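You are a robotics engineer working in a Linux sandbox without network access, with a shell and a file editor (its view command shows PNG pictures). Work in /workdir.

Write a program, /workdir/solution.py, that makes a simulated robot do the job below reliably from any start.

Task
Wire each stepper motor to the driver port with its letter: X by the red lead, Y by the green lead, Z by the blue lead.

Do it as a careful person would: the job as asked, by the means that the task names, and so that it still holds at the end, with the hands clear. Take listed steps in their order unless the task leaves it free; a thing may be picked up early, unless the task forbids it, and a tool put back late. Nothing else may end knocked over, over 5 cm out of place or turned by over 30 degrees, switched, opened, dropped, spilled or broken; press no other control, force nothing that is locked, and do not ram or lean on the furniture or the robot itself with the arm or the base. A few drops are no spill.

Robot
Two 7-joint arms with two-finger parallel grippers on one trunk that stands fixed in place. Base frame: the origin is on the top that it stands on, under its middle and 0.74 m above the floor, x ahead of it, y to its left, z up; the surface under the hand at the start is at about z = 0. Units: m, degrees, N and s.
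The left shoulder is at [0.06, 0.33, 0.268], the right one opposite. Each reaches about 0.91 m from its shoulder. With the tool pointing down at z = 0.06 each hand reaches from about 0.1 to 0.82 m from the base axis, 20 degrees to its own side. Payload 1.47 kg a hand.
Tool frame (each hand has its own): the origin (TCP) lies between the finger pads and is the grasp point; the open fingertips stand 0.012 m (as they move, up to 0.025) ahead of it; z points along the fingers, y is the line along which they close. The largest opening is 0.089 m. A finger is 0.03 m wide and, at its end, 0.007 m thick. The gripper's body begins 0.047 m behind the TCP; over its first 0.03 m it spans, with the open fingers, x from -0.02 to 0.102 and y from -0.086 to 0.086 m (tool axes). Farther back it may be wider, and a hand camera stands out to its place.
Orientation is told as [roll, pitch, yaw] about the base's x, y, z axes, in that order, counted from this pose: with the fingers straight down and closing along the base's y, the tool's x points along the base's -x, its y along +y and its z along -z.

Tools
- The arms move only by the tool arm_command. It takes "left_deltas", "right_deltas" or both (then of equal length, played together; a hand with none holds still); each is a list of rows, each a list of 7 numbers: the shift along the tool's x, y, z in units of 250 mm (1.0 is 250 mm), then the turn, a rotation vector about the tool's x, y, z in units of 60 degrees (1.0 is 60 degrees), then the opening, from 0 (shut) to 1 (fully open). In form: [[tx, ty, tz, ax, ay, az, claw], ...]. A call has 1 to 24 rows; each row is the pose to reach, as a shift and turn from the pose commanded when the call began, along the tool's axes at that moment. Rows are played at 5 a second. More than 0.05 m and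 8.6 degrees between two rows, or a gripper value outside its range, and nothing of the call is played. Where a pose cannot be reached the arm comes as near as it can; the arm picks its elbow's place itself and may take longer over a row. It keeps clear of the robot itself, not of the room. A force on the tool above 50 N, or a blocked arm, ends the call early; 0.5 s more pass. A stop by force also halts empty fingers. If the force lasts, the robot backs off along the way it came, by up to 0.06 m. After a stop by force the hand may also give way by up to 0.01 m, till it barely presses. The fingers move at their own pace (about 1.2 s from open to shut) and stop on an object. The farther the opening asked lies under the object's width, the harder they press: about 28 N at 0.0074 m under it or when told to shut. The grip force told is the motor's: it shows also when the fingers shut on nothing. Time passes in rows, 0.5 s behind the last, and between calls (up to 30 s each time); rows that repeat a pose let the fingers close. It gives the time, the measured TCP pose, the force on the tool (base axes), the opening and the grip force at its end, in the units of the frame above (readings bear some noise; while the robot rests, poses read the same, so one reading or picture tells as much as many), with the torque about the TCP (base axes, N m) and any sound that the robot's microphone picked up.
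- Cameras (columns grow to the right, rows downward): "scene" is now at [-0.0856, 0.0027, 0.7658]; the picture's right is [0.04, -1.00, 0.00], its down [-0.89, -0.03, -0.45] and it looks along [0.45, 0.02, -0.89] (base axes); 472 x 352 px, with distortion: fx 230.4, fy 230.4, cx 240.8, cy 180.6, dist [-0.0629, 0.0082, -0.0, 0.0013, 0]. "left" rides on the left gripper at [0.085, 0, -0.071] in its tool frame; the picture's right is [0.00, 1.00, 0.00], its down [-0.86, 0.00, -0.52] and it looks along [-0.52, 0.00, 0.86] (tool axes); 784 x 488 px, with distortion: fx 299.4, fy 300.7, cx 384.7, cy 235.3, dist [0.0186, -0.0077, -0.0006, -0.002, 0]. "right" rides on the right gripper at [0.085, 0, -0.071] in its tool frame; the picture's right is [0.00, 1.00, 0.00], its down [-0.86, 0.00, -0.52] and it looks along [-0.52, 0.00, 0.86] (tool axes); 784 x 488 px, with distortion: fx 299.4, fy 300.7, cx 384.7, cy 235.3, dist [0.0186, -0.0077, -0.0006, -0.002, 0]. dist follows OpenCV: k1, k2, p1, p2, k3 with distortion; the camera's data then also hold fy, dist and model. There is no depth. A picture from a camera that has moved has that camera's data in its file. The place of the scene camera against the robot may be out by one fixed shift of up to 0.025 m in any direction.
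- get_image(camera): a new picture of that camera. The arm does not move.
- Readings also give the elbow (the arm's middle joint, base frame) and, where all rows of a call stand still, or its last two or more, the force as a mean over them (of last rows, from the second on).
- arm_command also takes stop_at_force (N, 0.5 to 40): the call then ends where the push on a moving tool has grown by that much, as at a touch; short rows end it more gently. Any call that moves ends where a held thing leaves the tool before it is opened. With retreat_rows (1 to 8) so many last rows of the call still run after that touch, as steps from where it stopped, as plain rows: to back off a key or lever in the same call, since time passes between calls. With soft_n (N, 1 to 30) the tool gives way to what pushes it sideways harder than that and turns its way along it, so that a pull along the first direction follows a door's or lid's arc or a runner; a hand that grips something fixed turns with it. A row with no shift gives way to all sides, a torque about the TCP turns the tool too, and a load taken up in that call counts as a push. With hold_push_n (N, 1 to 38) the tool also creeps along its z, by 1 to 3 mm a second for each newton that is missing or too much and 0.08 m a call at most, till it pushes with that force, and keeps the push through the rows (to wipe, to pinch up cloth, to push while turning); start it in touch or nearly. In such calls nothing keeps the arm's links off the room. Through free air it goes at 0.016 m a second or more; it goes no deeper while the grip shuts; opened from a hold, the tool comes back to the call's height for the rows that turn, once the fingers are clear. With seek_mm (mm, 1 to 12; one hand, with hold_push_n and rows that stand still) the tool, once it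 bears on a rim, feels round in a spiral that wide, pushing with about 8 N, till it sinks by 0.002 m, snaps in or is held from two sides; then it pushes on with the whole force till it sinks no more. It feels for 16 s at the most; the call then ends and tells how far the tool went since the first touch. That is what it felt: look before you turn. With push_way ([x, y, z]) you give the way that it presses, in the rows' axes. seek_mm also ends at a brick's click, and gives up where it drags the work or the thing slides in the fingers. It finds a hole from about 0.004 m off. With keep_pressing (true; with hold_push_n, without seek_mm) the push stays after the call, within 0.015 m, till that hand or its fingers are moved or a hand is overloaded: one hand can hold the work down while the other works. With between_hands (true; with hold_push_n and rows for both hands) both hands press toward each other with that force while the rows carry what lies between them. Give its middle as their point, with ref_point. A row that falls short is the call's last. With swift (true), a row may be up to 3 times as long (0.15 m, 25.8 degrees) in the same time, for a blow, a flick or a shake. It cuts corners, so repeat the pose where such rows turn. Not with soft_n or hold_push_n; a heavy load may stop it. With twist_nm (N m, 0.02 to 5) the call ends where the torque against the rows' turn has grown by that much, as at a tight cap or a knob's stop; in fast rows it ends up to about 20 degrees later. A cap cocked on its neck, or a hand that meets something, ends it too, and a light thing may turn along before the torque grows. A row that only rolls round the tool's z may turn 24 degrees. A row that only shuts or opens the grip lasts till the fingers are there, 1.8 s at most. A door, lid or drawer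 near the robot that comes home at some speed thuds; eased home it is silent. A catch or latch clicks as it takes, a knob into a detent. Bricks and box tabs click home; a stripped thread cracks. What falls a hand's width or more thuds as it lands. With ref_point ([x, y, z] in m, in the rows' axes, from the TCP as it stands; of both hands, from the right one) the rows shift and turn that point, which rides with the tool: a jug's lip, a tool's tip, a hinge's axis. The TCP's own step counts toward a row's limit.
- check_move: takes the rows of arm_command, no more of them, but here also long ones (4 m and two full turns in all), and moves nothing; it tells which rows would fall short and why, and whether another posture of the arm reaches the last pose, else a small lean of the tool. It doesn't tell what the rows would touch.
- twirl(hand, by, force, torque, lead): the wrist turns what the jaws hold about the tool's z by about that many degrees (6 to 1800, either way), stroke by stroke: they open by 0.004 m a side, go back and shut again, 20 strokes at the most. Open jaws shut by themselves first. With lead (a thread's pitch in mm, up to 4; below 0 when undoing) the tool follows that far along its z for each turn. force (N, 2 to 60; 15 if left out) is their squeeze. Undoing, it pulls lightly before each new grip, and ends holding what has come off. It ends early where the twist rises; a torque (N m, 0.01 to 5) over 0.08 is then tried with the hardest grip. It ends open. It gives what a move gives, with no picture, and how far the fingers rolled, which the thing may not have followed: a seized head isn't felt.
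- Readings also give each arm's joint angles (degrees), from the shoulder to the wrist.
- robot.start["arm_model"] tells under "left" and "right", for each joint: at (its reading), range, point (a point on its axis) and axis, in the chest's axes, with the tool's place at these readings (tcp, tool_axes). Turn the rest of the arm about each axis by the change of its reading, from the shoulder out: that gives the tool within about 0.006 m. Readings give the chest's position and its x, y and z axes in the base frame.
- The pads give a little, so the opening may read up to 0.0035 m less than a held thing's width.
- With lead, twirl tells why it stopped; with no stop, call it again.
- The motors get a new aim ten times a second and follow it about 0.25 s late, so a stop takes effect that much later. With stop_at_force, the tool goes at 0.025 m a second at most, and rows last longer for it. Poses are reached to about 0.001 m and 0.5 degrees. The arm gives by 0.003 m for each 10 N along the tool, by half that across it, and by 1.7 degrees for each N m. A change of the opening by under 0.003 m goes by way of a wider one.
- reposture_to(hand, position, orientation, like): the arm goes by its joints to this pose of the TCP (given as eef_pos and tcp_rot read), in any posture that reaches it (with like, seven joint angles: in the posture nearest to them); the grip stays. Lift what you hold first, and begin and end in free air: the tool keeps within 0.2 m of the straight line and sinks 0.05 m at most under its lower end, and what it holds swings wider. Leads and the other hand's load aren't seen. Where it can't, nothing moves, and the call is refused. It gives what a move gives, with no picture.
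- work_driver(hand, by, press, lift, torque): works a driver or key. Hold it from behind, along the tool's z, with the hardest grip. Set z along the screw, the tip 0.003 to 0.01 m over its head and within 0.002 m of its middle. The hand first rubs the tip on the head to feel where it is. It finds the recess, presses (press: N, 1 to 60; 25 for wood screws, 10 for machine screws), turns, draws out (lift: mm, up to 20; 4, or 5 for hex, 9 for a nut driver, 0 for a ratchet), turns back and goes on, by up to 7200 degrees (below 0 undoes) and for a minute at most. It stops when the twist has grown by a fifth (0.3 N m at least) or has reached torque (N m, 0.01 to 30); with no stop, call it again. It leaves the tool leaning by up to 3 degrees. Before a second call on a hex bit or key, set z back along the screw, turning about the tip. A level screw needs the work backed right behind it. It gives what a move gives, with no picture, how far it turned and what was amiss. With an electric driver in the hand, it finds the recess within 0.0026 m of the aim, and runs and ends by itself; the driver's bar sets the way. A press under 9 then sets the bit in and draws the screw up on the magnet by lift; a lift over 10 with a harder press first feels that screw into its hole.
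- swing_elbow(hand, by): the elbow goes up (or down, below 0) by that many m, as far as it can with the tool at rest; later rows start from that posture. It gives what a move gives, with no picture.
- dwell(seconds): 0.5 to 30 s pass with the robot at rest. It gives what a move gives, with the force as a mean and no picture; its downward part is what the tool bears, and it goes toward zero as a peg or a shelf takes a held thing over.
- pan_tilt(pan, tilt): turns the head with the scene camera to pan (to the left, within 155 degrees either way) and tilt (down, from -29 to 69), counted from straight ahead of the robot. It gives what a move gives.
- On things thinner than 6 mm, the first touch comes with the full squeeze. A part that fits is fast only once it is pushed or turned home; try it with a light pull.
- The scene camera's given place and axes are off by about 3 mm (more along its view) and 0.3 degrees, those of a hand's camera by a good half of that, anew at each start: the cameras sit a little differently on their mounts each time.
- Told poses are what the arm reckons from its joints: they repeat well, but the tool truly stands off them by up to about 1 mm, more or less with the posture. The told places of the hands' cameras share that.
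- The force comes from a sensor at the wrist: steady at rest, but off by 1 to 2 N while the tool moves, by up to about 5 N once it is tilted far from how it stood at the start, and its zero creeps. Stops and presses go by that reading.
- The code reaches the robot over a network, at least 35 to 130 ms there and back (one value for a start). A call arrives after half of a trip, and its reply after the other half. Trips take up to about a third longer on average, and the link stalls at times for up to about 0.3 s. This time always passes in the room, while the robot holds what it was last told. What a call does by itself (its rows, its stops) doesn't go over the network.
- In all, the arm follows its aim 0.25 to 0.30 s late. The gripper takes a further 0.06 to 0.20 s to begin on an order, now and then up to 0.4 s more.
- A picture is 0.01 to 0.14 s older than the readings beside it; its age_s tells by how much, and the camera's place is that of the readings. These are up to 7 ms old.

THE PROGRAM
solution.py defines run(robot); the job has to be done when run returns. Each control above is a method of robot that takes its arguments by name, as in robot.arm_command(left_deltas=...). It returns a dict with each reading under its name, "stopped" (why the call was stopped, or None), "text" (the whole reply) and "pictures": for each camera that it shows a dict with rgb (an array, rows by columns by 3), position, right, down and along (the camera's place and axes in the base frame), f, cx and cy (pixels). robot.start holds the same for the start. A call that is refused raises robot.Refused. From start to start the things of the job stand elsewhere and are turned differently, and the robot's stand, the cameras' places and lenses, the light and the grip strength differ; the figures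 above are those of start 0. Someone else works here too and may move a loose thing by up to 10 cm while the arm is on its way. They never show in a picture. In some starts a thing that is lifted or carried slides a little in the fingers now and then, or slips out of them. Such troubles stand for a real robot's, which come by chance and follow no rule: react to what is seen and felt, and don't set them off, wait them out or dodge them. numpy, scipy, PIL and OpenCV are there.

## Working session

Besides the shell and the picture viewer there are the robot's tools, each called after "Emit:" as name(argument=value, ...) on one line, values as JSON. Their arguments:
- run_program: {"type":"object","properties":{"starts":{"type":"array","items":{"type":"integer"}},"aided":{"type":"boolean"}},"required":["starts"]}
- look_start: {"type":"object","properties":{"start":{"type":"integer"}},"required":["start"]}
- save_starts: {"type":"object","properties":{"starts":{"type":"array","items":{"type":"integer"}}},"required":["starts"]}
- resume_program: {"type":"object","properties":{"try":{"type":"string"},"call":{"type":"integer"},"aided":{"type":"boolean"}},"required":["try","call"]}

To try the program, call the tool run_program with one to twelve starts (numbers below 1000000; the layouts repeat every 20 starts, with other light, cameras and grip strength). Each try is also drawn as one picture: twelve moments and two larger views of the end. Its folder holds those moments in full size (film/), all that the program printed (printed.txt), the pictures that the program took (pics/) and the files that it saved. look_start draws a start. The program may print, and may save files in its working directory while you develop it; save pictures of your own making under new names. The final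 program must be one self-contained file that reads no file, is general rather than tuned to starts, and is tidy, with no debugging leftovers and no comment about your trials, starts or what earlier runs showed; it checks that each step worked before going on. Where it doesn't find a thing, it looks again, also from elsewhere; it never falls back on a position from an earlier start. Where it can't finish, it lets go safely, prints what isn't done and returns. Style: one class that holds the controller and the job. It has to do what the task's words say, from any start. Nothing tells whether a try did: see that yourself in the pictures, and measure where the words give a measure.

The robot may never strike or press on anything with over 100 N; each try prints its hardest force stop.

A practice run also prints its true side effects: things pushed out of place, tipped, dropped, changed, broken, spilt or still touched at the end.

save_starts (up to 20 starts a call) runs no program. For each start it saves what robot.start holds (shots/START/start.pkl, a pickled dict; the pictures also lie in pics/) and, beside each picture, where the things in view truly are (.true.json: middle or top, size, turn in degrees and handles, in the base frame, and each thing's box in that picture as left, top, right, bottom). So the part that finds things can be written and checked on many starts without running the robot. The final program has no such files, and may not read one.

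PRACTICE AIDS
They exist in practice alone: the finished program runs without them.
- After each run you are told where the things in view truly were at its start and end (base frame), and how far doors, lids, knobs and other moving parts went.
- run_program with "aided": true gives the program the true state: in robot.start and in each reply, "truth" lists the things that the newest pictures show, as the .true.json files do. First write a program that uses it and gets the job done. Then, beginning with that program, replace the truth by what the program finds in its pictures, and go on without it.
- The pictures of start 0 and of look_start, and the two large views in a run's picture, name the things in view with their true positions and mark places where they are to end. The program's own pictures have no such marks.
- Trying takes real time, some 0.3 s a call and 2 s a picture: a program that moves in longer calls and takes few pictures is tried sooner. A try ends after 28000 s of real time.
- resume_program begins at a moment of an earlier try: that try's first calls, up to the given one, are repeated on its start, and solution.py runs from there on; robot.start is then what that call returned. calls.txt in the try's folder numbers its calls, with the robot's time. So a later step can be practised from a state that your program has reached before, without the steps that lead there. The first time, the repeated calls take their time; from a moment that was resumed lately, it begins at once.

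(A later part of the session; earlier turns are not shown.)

```bash
cd /workdir; ls; ls dev; wc -l dev/*.py; cat dev/job.py
```

```text
__pycache__
dev
pics
runs
shots
solution.py
start0
view
arm.py
arm_v1.py
arm_v2.py
base.py
build.sh
cam.py
data.py
debug.py
exp1.py
exp2.py
exp3.py
exp4.py
job.py
job_v1.py
job_v2.py
job_v3.py
kin.py
lg.sh
lib.py
mont.py
pk.py
sheet.py
t1.py
t10.py
t11.py
t12.py
t13.py
t14.py
t15.py
t16.py
t17.py
t18.py
t19.py
t2.py
t20.py
t21.py
t22.py
t23.py
t24.py
t3.py
t4.py
t5.py
t6.py
t7.py
t8.py
t9.py
vision.py
    78 dev/arm.py
    67 dev/arm_v1.py
    70 dev/arm_v2.py
    31 dev/base.py
    20 dev/cam.py
    21 dev/data.py
   104 dev/debug.py
   140 dev/exp1.py
   150 dev/exp2.py
   139 dev/exp3.py
    18 dev/exp4.py
   557 dev/job.py
   428 dev/job_v1.py
   505 dev/job_v2.py
   517 dev/job_v3.py
    24 dev/kin.py
    24 dev/lib.py
    12 dev/mont.py
     8 dev/pk.py
     9 dev/sheet.py
    19 dev/t1.py
    19 dev/t10.py
    20 dev/t11.py
     7 dev/t12.py
     8 dev/t13.py
    13 dev/t14.py
     7 dev/t15.py
    26 dev/t16.py
    21 dev/t17.py
    23 dev/t18.py
    28 dev/t19.py
    19 dev/t2.py
    28 dev/t20.py
    17 dev/t21.py
    17 dev/t22.py
    17 dev/t23.py
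     8 dev/t24.py
     9 dev/t3.py
    20 dev/t4.py
    23 dev/t5.py
    28 dev/t6.py
    27 dev/t7.py
    17 dev/t8.py
    25 dev/t9.py
   319 dev/vision.py
  3687 total


HANDS = {"right": -1, "left": 1}
LEADS = {"X": "red", "Y": "green", "Z": "blue"}
DESK = (np.array([0.05, -0.45, -0.005]), np.array([0.58, 0.52, 0.09]))
AJAR, LOOSE = 0.36, 0.29
PATIENCE = 16
# The hands' working poses: x, y of the left hand, y of the right hand, z, yaw toward the hand's own side, pitch.
STATIONS = {"lookout": (0.41, 0.20, -0.10, 0.31, 10, 31), "aside": (0.38, 0.52, -0.45, 0.38, 50, 10),
            "watch": (0.46, 0.08, -0.08, 0.23, 50, 65), "catch": (0.393, -0.025, 0.025, 0.173, 50, 65),
            "release": (0.43, 0.04, -0.04, 0.26, 50, 65),
            "wide": (0.40, 0.22, -0.18, 0.42, 65, 40), "pair": (0.42, 0.14, -0.06, 0.25, 45, 65)}
# A plug's pose in the tool frame when it is held ready to go in: the fingers lean to its metal tip and leave that free.
GRIP = np.array([-0.019, 0.0, 0.0237]), plug_axes(np.array([-0.9063, 0.0, 0.4226]), np.array([-0.4226, 0.0, -0.9063]))
AIR_VIEWS = (0.08, 0.065), (0.08, -0.065), (0.05,)


def other(hand):
    return "left" if hand == "right" else "right"


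def placed(x, y, z, yaw, pitch):
    return np.array([x, y, z]), tool_axes(yaw, pitch)


def station(hand, name):
    x, left, right, z, yaw, pitch = STATIONS[name]
    return placed(x, left if hand == "left" else right, z, HANDS[hand] * yaw, pitch)


def shifted(pose, by):
    return pose[0] + by, pose[1]


def backed(pose, by, across=0.0, under=0.0):
    return shifted(pose, pose[1] @ [-under, across, -by])


def compose(pose, local):
    return pose[0] + pose[1] @ local[0], pose[1] @ local[1]


def inverse(pose):
    return -pose[1].T @ pose[0], pose[1].T


def middle_of(plug):
    return plug[0] - 0.0115 * plug[1][:, 0]


def catch_spot(hand):
    return compose(station(hand, "catch"), GRIP)[0]


def hanging(hand, grip, yaw):
    """A pose from which the lead's lower plug hangs where the other hand can catch it."""
    axes = tool_axes(HANDS[hand] * yaw, 45 if grip[1][0, 0] > 0 else 10)
    outward = -axes @ grip[1][:, 0]
    bend = np.arccos(-outward[2])
    arc = 0.045 * ((1 - np.cos(bend)) * unit(outward * [1, 1, 0]) + (bend - np.sin(bend)) * UP)
    return catch_spot(other(hand)) - (axes @ grip[0] + 0.034 * outward + arc - 0.4 * UP), axes


def ways_up(hand, grip, end=130):
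    """The two ways round by which the wrist can turn to the hanging pose."""
    return [[hanging(hand, grip, yaw), hanging(hand, grip, end)] for yaw in (80, 190)]


def desk_grasp(plug, near):
    """The pose in which to take a plug that lies, with the tool's x the way round that is nearer to near."""
    way = plug[1][:, 0] * np.sign(plug[1][:, 0] @ near)
    place = middle_of(plug)
    return placed(*place[:2], max(place[2], 0.0065) + 0.0215, np.degrees(np.arctan2(-way[1], -way[0])), 0)


def air_grasp(hand, plug):
    """The pose in which to take a hanging plug, kept near the hand's easy pose, and how far it would stray."""
    ideal, easy = compose(plug, inverse(GRIP))[1], station(hand, "catch")[1]
    stray = np.degrees(np.arccos(np.clip(ideal[:, 2] @ easy[:, 2], -1, 1)))
    back = turn(unit(np.cross(ideal[:, 2], easy[:, 2]) + 1e-9) * np.radians(max(stray - 32, 0)))
    return compose((middle_of(plug) + 0.0115 * back @ plug[1][:, 0], back @ plug[1]), inverse(GRIP)), stray


def lattice(low, high, step=0.012):
    return np.array(list(itertools.product(*(np.linspace(a, b, 2 + int((b - a) / step)) for a, b in zip(low, high)))))


HAND_POINTS = np.vstack([lattice((-0.015, -0.023, 0.0), (0.015, 0.023, 0.0252)),
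                         lattice((-0.015, -0.04, -0.02), (0.015, 0.04, 0.0)),
                         lattice((-0.022, -0.06, -0.07), (0.022, 0.06, -0.035)),
                         lattice((-0.035, -0.05, -0.14), (0.035, 0.05, -0.08)),
                         lattice((0.075, -0.015, -0.095), (0.105, 0.015, -0.06))])


class Wiring:
    """Takes each lead by both plugs, one in each hand, and seats them in the ports with its letter."""

    def __init__(self, robot):
        self.robot, self.state = robot, robot.start
        chest = np.array(self.state["chest position"]), np.array(self.state["chest axes"])
        self.arms = {hand: make_arm(self.state["arm_model"][hand], side, *chest) for hand, side in HANDS.items()}
        self.camera_shifts = {hand: camera_shift(self.state["pictures"][hand], *self.pose(hand), self.gap(hand))[0]
                              for hand in HANDS}
        self.openings = dict.fromkeys(HANDS, 1.0)
        self.grips = {}
        self.ready = set()
        self.rows = {}
        self.seated = set()
        self.letter = None
        self.setbacks = 0
        self.misses = Counter()

    # Controller

    def pose(self, hand):
        roll, pitch, yaw = self.state[hand + "_tcp_rot"]
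        return np.array(self.state[hand + "_eef_pos"]), tool_axes(yaw, pitch, roll)

    def gap(self, hand):
        return self.state[hand + "_finger_gap"]

    def joints(self, hand):
        return np.array(self.state[hand + "_joint angles"])

    def deltas(self, ways):
        def row(hand, pose):
            shift, spin = compose(inverse(self.pose(hand)), pose)
            return [*(shift / 0.25).tolist(), *(Rotation.from_matrix(spin).as_rotvec(degrees=True) / 60).tolist(),
                    self.openings[hand]]

        return {hand + "_deltas": [row(hand, pose) for pose in way] for hand, way in ways.items()}

    def take(self, reply):
        """Takes over the readings of a reply and checks that the plugs are still held."""
        self.state = reply
        self.ready = {hand for hand in self.ready if 0.014 < self.gap(hand) < 0.0165}
        if lost := [hand for hand in self.grips if self.gap(hand) < 0.002]:
            self.grips = {hand: grip for hand, grip in self.grips.items() if hand not in lost}
            raise RuntimeError("a plug slipped out of the fingers")

    def command(self, ways, **options):
        self.take(self.robot.arm_command(**self.deltas(ways), **options))

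    def move(self, targets, step=0.035, touch=None):
        """Moves the hands together, each straight to its pose; False if a touch of that force ended the move."""
        tethered = len(self.grips) + len(self.done(self.letter)) > 1 and self.grips.keys() & targets
        guard = {"stop_at_force": touch or 7} if touch or tethered else {}
        count = max(len(between(self.pose(hand), pose, step)) for hand, pose in targets.items())
        ways = {hand: between(self.pose(hand), pose, step, least=count) for hand, pose in targets.items()}
        for rows in np.array_split(range(count), math.ceil(count / (24 if touch else 10))):
            part = {hand: [way[row] for row in rows] for hand, way in ways.items()}
            if "every row is in reach" not in self.robot.check_move(**self.deltas(part))["text"]:
                raise RuntimeError("a pose is out of reach")
            self.command(part, **guard)
            if self.state["stopped"] and touch:
                return False
            if self.state["stopped"]:
                if len(self.grips) == 2:
                    self.let_go(min(HANDS, key=lambda hand: self.pose(hand)[0][2]), 0.6)
                raise RuntimeError("a move was stopped")
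            for hand in targets:
                self.mind_elbow(hand)
        return True

    def drift(self, hand):
        arm = self.arms[hand]
        return abs(elbow_swivel(arm, arm_frames(arm, self.joints(hand))[2])[0] - SWIVEL)

    def mind_elbow(self, hand):
        """Swings an elbow that has drifted back to its place, while the hand is in free air."""
        arm, joints = self.arms[hand], self.joints(hand)
        goal = solve_arm(arm, self.pose(hand), joints, rounds=20)
        if goal is not None and self.drift(hand) > 10 and self.pose(hand)[0][2] > 0.07:
            rise = arm_frames(arm, goal)[2][3, 2] - arm_frames(arm, joints)[2][3, 2]
            with contextlib.suppress(self.robot.Refused):
                self.take(self.robot.swing_elbow(hand=hand, by=float(rise)))

    def spare(self, hand, way):
        return follow(self.arms[hand], self.joints(hand), [self.pose(hand)] + way)

    def travel(self, hand, way):
        """Brings the hand to the way's first pose, in a posture that can follow the rest."""
        arm = self.arms[hand]
        if self.drift(hand) > 30 or self.spare(hand, way) < min(8, spare_along(arm, way) - 2):
            angles = Rotation.from_matrix(way[0][1] @ DOWNWARD).as_euler("xyz", degrees=True)
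            for swivel in (SWIVEL, SWIVEL - 15, SWIVEL + 15):
                if (joints := posture(arm, way[0], swivel)) is not None:
                    with contextlib.suppress(self.robot.Refused):
                        self.take(self.robot.reposture_to(hand=hand, position=way[0][0].tolist(),
                                                          orientation=angles.tolist(), like=joints.tolist()))
                        break
        self.move({hand: way[0]})

    def withdraw(self, hand):
        """Draws a hand that is down among the things back along its fingers."""
        if self.pose(hand)[0][2] < 0.14:
            self.move({hand: shifted(backed(self.pose(hand), 0.1), 0.04 * UP)}, 0.02)

    def set_fingers(self, hand, opening):
        self.openings[hand] = opening
        self.command({hand: [self.pose(hand)] * 2})

    def close_on(self, hand, plug):
        """Shuts the fingers and notes how the plug sits between them."""
        self.set_fingers(hand, 0.0)
        if self.gap(hand) < 0.009:
            self.open_and_back_off(hand, AJAR)
            raise RuntimeError("the fingers missed the plug")
        place, axes = compose(inverse(self.pose(hand)), plug)
        way = unit(axes[:, 0] * [1, 0, 1])
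        self.grips[hand] = middle_of((place, axes)) * [1, 0, 1] + 0.0115 * way, plug_axes(way, np.cross(way, [0, 1, 0]))

    def let_go(self, hand, opening):
        self.grips.pop(hand, None)
        self.ready.discard(hand)
        self.set_fingers(hand, opening)

    def open_and_back_off(self, hand, opening):
        self.let_go(hand, opening)
        self.move({hand: backed(self.pose(hand), 0.05)}, 0.015)

    def look(self, hand):
        picture = self.robot.get_image(camera=hand)["pictures"][hand]
        return make_view(picture, self.pose(hand)[1] @ self.camera_shifts[hand])

    def look_round(self, hand, pose, *offsets):
        """Views from beside and behind a pose of the tool."""
        views = []
        for offset in offsets:
            self.move({hand: backed(pose, *offset)}, 0.03)
            views.append(self.look(hand))
        return views

    # Finding things

    def note_rows(self, views):
        """Notes where the rows of ports are now, as far as they show."""
        for kind, box in BOXES.items():
            rows = [row for view in views if (row := find_row(view, box))
                    and list(row.labels) == list(self.rows.get(kind, row).labels)]
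            if rows:
                self.rows[kind] = max(rows, key=lambda row: row.score)

    def vary(self, *choices):
        """Another one of the choices after each setback."""
        return choices[self.setbacks % len(choices)]

    def survey(self):
        """Looks down on the work with both hands, from another place after each setback."""
        for hand, side in HANDS.items():
            offset = self.vary((0, 0, 0), (0.03, 0.06 * side, 0), (-0.03, 0.02 * side, 0.05))
            self.travel(hand, [shifted(station(hand, "lookout"), offset)])
        views = [self.look(hand) for hand in HANDS]
        self.note_rows(views)
        if len(self.rows) < len(BOXES):
            raise RuntimeError("the labels are not in sight")
        return views

    def seat(self, letter, kind):
        """The pose of a plug that is home in that port."""
        row = self.rows[kind]
        ahead = level(row.yaw)[0]
        return row.labels[letter] - BOXES[kind].setback * ahead + 0.002 * UP, plug_axes(-UP, ahead)

    def done(self, letter):
        return [kind for kind in BOXES if (letter, kind) in self.seated]

    def clearance(self, pose):
        """How far a hand at that pose stays from the rig, the driver and the seated plugs."""
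        blocks = [(self.rows["driver"], (-0.0215, 0.0), (0.034, 0.088, 0.034)),
                  (self.rows["motor"], (-0.0143, -0.027), (0.032, 0.19, 0.039))]
        blocks = [(row.middle, row.yaw, offset, half) for row, offset, half in blocks]
        blocks += [(label, self.rows["motor"].yaw, (-0.0143, -0.052), (0.021, 0.021, 0.072))
                   for label in self.rows["motor"].labels.values()]
        blocks += [(self.seat(*port)[0], self.rows[port[1]].yaw, (0.0, 0.0), (0.007, 0.008, 0.072)) for port in self.seated]
        points = pose[0] + HAND_POINTS @ pose[1].T
        distances = []
        for middle, yaw, offset, half in blocks:
            local = np.column_stack([(points - middle) @ np.transpose(level(yaw)) - offset, points[:, 2]])
            distances.append(np.min(np.max(np.abs(local) - half, axis=1)))
        return min(distances)

    def nearest_plug(self, views, place, reach, limit=0.12):
        """The pose of the lead's plug that is nearest to place, from all views or else from any two of them."""
        for some in [views, *itertools.combinations(views[::-1], 2)]:
            if plugs := find_plugs(some, LEADS[self.letter], place - reach, place + reach, limit):
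                return min(plugs, key=lambda plug: np.linalg.norm(plug[0] - place))
        raise RuntimeError(f"the {LEADS[self.letter]} plug is not where it was expected")

    # Taking a lead

    def pick(self, views):
        """Picks one plug of the loose lead off the desk and lifts it."""
        options = []
        for plug, hand, sign in itertools.product(find_plugs(views, LEADS[self.letter], *DESK)[:2], HANDS, (1, -1)):
            grasp = desk_grasp(plug, sign * plug[1][:, 0])
            way = [shifted(grasp, 0.28 * UP), grasp, shifted(grasp, 0.32 * UP)]
            room = self.clearance(grasp)
            for onward in ways_up(hand, compose(inverse(grasp), plug)) + [[]] if room > 0.002 else ():
                if (spare := spare_along(self.arms[hand], way + onward)) > 0:
                    score = min(spare, 20) / (1 if onward else 6) + 4 * sign + 600 * min(room, 0.025)
                    options.append((score, hand, plug, way + onward))
        if not options:
            raise RuntimeError(f"no {LEADS[self.letter]} plug lies free")
        _, hand, plug, way = max(options, key=lambda option: option[0])
        self.travel(other(hand), [station(other(hand), "aside")])
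        self.openings[hand] = AJAR
        self.travel(hand, way)
        grasp = way[1]
        inward = np.sign(grasp[1][:, 1] @ ([0.45, 0.07, 0.0] - grasp[0]))
        views = self.look_round(hand, grasp, (0.12, 0.09 * inward, 0.03), (0.12, -0.04 * inward, 0.03), (0.05,))
        plug = self.nearest_plug(views, middle_of(plug), 0.025)
        grasp = desk_grasp(plug, grasp[1][:, 0])
        self.move({hand: shifted(grasp, 0.018 * UP)}, 0.015)
        self.move({hand: grasp}, 0.004, touch=6)
        self.close_on(hand, plug)
        self.move({hand: way[2]}, 0.025)

    def hang(self, hand):
        """Lifts the held plug till the rest of the lead hangs free."""
        way = max(ways_up(hand, self.grips[hand], self.vary(130, 165, 100)), key=lambda way: self.spare(hand, way))
        if self.pose(hand)[0][2] < 0.24:
            self.move({hand: shifted(self.pose(hand), 0.12 * UP)}, 0.025)
        if self.pose(hand)[0][2] < 0.44:
            self.travel(other(hand), [station(other(hand), "aside")])
            self.travel(hand, way)
        self.move({hand: way[1]}, 0.025)

    def present(self, hand, plug):
        """Turns and shifts the holding hand till the hanging plug shows this hand a broad face."""
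        holder, options = other(hand), []
        spot = catch_spot(hand)
        spot[2] = np.clip(plug[0][2], spot[2] - 0.01, spot[2] + 0.02)
        for spin, sign in itertools.product(range(-100, 101, 10), (1, -1)):
            change = turn(np.radians(spin) * UP)
            motion = spot - change @ plug[0], change
            hold, offered = compose(motion, self.pose(holder)), compose(motion, (plug[0], plug[1] * [1, sign, sign]))
            grasp, stray = air_grasp(hand, offered)
            if stray < 70:
                way = [backed(grasp, *offset) for offset in AIR_VIEWS] + [grasp]
                spare = min(self.spare(holder, [hold]), self.spare(hand, way))
                steep = max(-grasp[1][2, 2] - 0.5, 0)
                options.append((3 * min(spare, 15) - stray - abs(spin) / 10 - 150 * steep, hold, offered))
        if not options:
            raise RuntimeError("the plug hangs too far askew")
        _, hold, offered = max(options, key=lambda option: option[0])
        self.move({holder: hold}, 0.015)
        self.take(self.robot.dwell(seconds=2))
        return offered

    def straighten(self, hand, plug):
        """Pinches the bent cord just above a plug that hangs askew."""
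        aside = unit(plug[1][:, 0] * [1, 1, 0])
        bend = plug[0] - 0.034 * plug[1][:, 0] - 0.017 * aside, plug_axes(-UP, np.cross(aside, UP))
        pinch = backed(air_grasp(hand, self.present(hand, bend))[0], -0.007)
        self.openings[hand] = 0.55
        self.move({hand: backed(pinch, 0.06)}, 0.025)
        self.move({hand: pinch}, 0.015)
        self.set_fingers(hand, 0.0)
        self.open_and_back_off(hand, AJAR)

    def hanging_plug(self, hand):
        """The pose of the lead's lower plug, once it hangs fairly straight."""
        watch = station(hand, "watch")
        for limit in (22, 26, 32):
            views = self.look_round(hand, watch, (0.0, 0.06), (0.0, -0.06))
            plug = self.nearest_plug(views, catch_spot(hand), np.array([0.15, 0.15, 0.1]))
            self.move({hand: watch}, 0.025)
            if -plug[1][2, 0] > np.cos(np.radians(limit)):
                return plug
            self.straighten(hand, plug)
        raise RuntimeError("the plug keeps hanging askew")

    def catch(self, hand):
        """Lets the lead hang from the other hand and takes its lower plug, ready to go in."""
        holder, watch = other(hand), station(hand, "watch")
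        self.openings[hand] = AJAR
        self.hang(holder)
        self.travel(hand, [shifted(watch, [0.0, 0.1 * HANDS[hand], 0.05]), watch, station(hand, "catch"), station(hand, "pair")])
        offered = self.present(hand, self.hanging_plug(hand))
        views = self.look_round(hand, air_grasp(hand, offered)[0], *AIR_VIEWS)
        place, axes = self.nearest_plug(views, middle_of(offered), 0.03, 0.07)
        facing = max(np.vstack([axes.T[1:], -axes.T[1:]]), key=lambda face: face @ offered[1][:, 2])
        plug = place, plug_axes(axes[:, 0], facing)
        grasp = air_grasp(hand, plug)[0]
        self.move({hand: backed(grasp, 0.03)}, 0.02)
        self.move({hand: grasp}, 0.01)
        self.close_on(hand, plug)
        if not 0.014 < self.gap(hand) < 0.0165:
            self.open_and_back_off(hand, AJAR)
            raise RuntimeError("the hanging plug would not sit in the fingers")
        self.ready.add(hand)
        self.move({holder: shifted(hanging(holder, self.grips[holder], 90), -0.02 * UP),
                   hand: shifted(station(hand, "catch"), 0.02 * UP)}, 0.02)
        self.move({holder: station(holder, "wide"), hand: station(hand, "pair")}, 0.025)
        self.move({holder: station(holder, "pair")}, 0.025)

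    def let_hang(self, hand):
        """Lets go of this hand's plug once it hangs from the other hand."""
        holder = other(hand)
        self.move({each: station(each, "pair") for each in HANDS}, 0.025)
        self.move({holder: station(holder, "wide")}, 0.025)
        self.move({hand: station(hand, "release"), holder: hanging(holder, self.grips[holder], 80)}, 0.025)
        self.open_and_back_off(hand, 0.6)

    # Plugging in

    def waiting(self, hand, y, yaw):
        return placed(self.rows["driver"].middle[0] + 0.055, y, 0.15, yaw * HANDS[hand], 65)

    def way_in(self, hand, kind, grip):
        """The tool's poses before the driver, above the port and with the plug home."""
        home = compose(self.seat(self.letter, kind), inverse(grip))
        anchor = self.seat(self.letter, "motor")[0][1]
        y = np.clip(home[0][1] + 0.02 * HANDS[hand], anchor - 0.16, anchor + 0.16)
        return [self.waiting(hand, y, 25), shifted(home, 0.055 * UP), home]

    def approach(self, hand, kind, grip):
        """Brings the hand before the driver with the other one beside it, and looks at the ports and the grips."""
        before = self.way_in(hand, kind, grip)[0]
        self.move({hand: before, other(hand): self.waiting(other(hand), before[0][1] - 0.19 * HANDS[hand], 40)}, 0.025)
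        views = {each: self.look(each) for each in HANDS}
        self.note_rows(views.values())
        for each in list(self.ready):
            self.check_grip(each, views[each])

    def check_grip(self, hand, view):
        """Corrects for a plug that has slid a little in the fingers; one that slid far must be taken anew."""
        place, axes = self.grips[hand]
        shift = held_plug_shift(view, LEADS[self.letter], *compose(self.pose(hand), (place, axes)))
        if shift is None or abs(shift) > 0.005:
            self.ready.remove(hand)
            raise RuntimeError("a plug sits badly in the fingers")
        self.grips[hand] = place - shift * axes[:, 2], axes

    def sight_label(self, view, kind):
        """Takes the port's place from its label at close range, unless a cord covers that."""
        row = self.rows[kind]
        label = find_label(view, BOXES[kind], row.labels[self.letter], row.yaw, 0.008)
        if label.score > 0.7 and max(label.letters, key=label.letters.get) == self.letter:
            row.labels[self.letter] = label.place
        elif label.score > 0.85:
            raise RuntimeError(f"the {kind}'s {self.letter} label is not where it was")

    def lay_slack(self, hand):
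        """Swings the plug round behind the rig, so that the cord's slack comes to lie clear of the free ports."""
        x, y, _ = self.seat(self.letter, "motor")[0]
        for ahead, z, pitch in ((0.04, 0.29, 30), (-0.05, 0.22, 22), (-0.05, 0.15, 22), (0.07, 0.15, 50)):
            self.move({hand: placed(x + ahead, y + 0.075 * HANDS[hand], z, 0, pitch)}, 0.025)

    def push_home(self, hand, home, sweep):
        """Lowers the plug, sweeps its tip across the port if a cord may lie there, and presses; True once it snaps."""
        if not self.move({hand: shifted(home, sweep + 0.022 * UP)}, 0.005, touch=8):
            return False
        for share in (1, -0.6, 0) if np.any(sweep) else ():
            self.move({hand: shifted(home, share * sweep + 0.0145 * UP)}, 0.003, touch=5)
        self.move({hand: shifted(home, -0.002 * UP)}, 0.002, touch=5)
        for feel in ({}, {"seek_mm": 4}):
            if self.state.get("heard") != "snap" and self.pose(hand)[0][2] < home[0][2] + 0.015:
                self.command({hand: [self.pose(hand)] * 8}, hold_push_n=16, push_way=(-UP @ home[1]).tolist(), **feel)
        return self.state.get("heard") == "snap"

    def insert(self, hand, kind):
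        """Seats the hand's plug in the port with its letter and lets go."""
        port = self.letter, kind
        self.approach(hand, kind, self.grips[hand])
        if kind == "driver" and len(self.seated) < 2 * len(LEADS) - 1:
            self.lay_slack(hand)
        before, above, home = self.way_in(hand, kind, self.grips[hand])
        self.move({hand: above}, 0.02)
        view = self.look(hand)
        self.check_grip(hand, view)
        self.sight_label(view, kind)
        home = self.way_in(hand, kind, self.grips[hand])[-1]
        sweep = np.dot([(0, 0), (0.02, 0.012), (0.02, -0.012)][self.misses[port] % 3], level(self.rows[kind].yaw))
        if not self.push_home(hand, home, sweep):
            self.misses[port] += 1
            if self.misses[port] % 3 == 0:
                self.ready.discard(hand)
            self.move({hand: shifted(self.pose(hand), 0.04 * UP)}, 0.004, touch=15)
            raise RuntimeError("the plug did not snap home")
        self.seated.add(port)
        self.open_and_back_off(hand, LOOSE)
        self.move({hand: shifted(before, 0.03 * UP)}, 0.025)

    def unplug(self, kind):
        """Takes the lead's seated plug out again, to get at its other one."""
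        free = [hand for hand in HANDS if hand not in self.grips]
        hand = max(free, key=lambda hand: spare_along(self.arms[hand], self.way_in(hand, kind, GRIP)))
        for each in free:
            self.openings[each] = LOOSE
            self.travel(each, [station(each, "pair")])
        self.approach(hand, kind, GRIP)
        self.move({hand: backed(self.way_in(hand, kind, GRIP)[-1], 0.045)}, 0.02)
        self.sight_label(self.look(hand), kind)
        before, above, home = self.way_in(hand, kind, GRIP)
        self.move({hand: home}, 0.005, touch=6)
        self.close_on(hand, self.seat(self.letter, kind))
        self.move({hand: shifted(home, 0.02 * UP)}, 0.002, touch=25)
        self.seated.remove((self.letter, kind))
        self.ready.add(hand)
        self.move({hand: above}, 0.01)
        self.move({hand: before}, 0.02)

    # The job

    def next_lead(self, letters, views):
        """The lead that lies over the driver if there is one, else the one with the shortest span."""
        row = self.rows["driver"]
        ahead, left = level(row.yaw)
        top = row.middle + lattice((-0.05, -0.08, 0.003), (0.005, 0.08, 0.02), 0.004) @ np.array([ahead, left, UP])

        def urgency(letter):
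            seen = np.min([sample(colour_mask(view, LEADS[letter]), project(view, top)) for view in views], axis=0)
            span = np.linalg.norm(self.seat(letter, "motor")[0] - self.seat(letter, "driver")[0])
            return float(np.sum(seen > 0.5) > 8) - span

        return max(letters, key=urgency)

    def step(self):
        """Does the next thing that the state of the work calls for; False once nothing is left."""
        done = self.done(self.letter)
        if len(done) == 1 and self.ready:
            self.insert(*self.ready, *(set(BOXES) - set(done)))
        elif len(done) == 1:
            self.unplug(*done)
        elif len(self.ready) == 2:
            span = self.seat(self.letter, "motor")[0] - self.seat(self.letter, "driver")[0]
            self.insert("left" if span[1] > -0.055 else "right", "motor")
        elif len(self.grips) == 2:
            self.let_hang(next(hand for hand in HANDS if hand not in self.ready))
        elif self.grips:
            self.catch(other(*self.grips))
        else:
            views = self.survey()
            letters = [letter for letter in LEADS if len(self.done(letter)) < len(BOXES)]
            if not letters:
                return False
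            self.letter = self.next_lead(letters, views)
            if not self.done(self.letter):
                self.pick(views)
        return True

    def run(self):
        while self.setbacks < PATIENCE:
            try:
                for hand in HANDS:
                    self.withdraw(hand)
                if not self.step():
                    return
            except (RuntimeError, self.robot.Refused) as setback:
                self.setbacks += 1
                print(f"Setback: {setback}.")


def run(robot):
    Wiring(robot).run()
```

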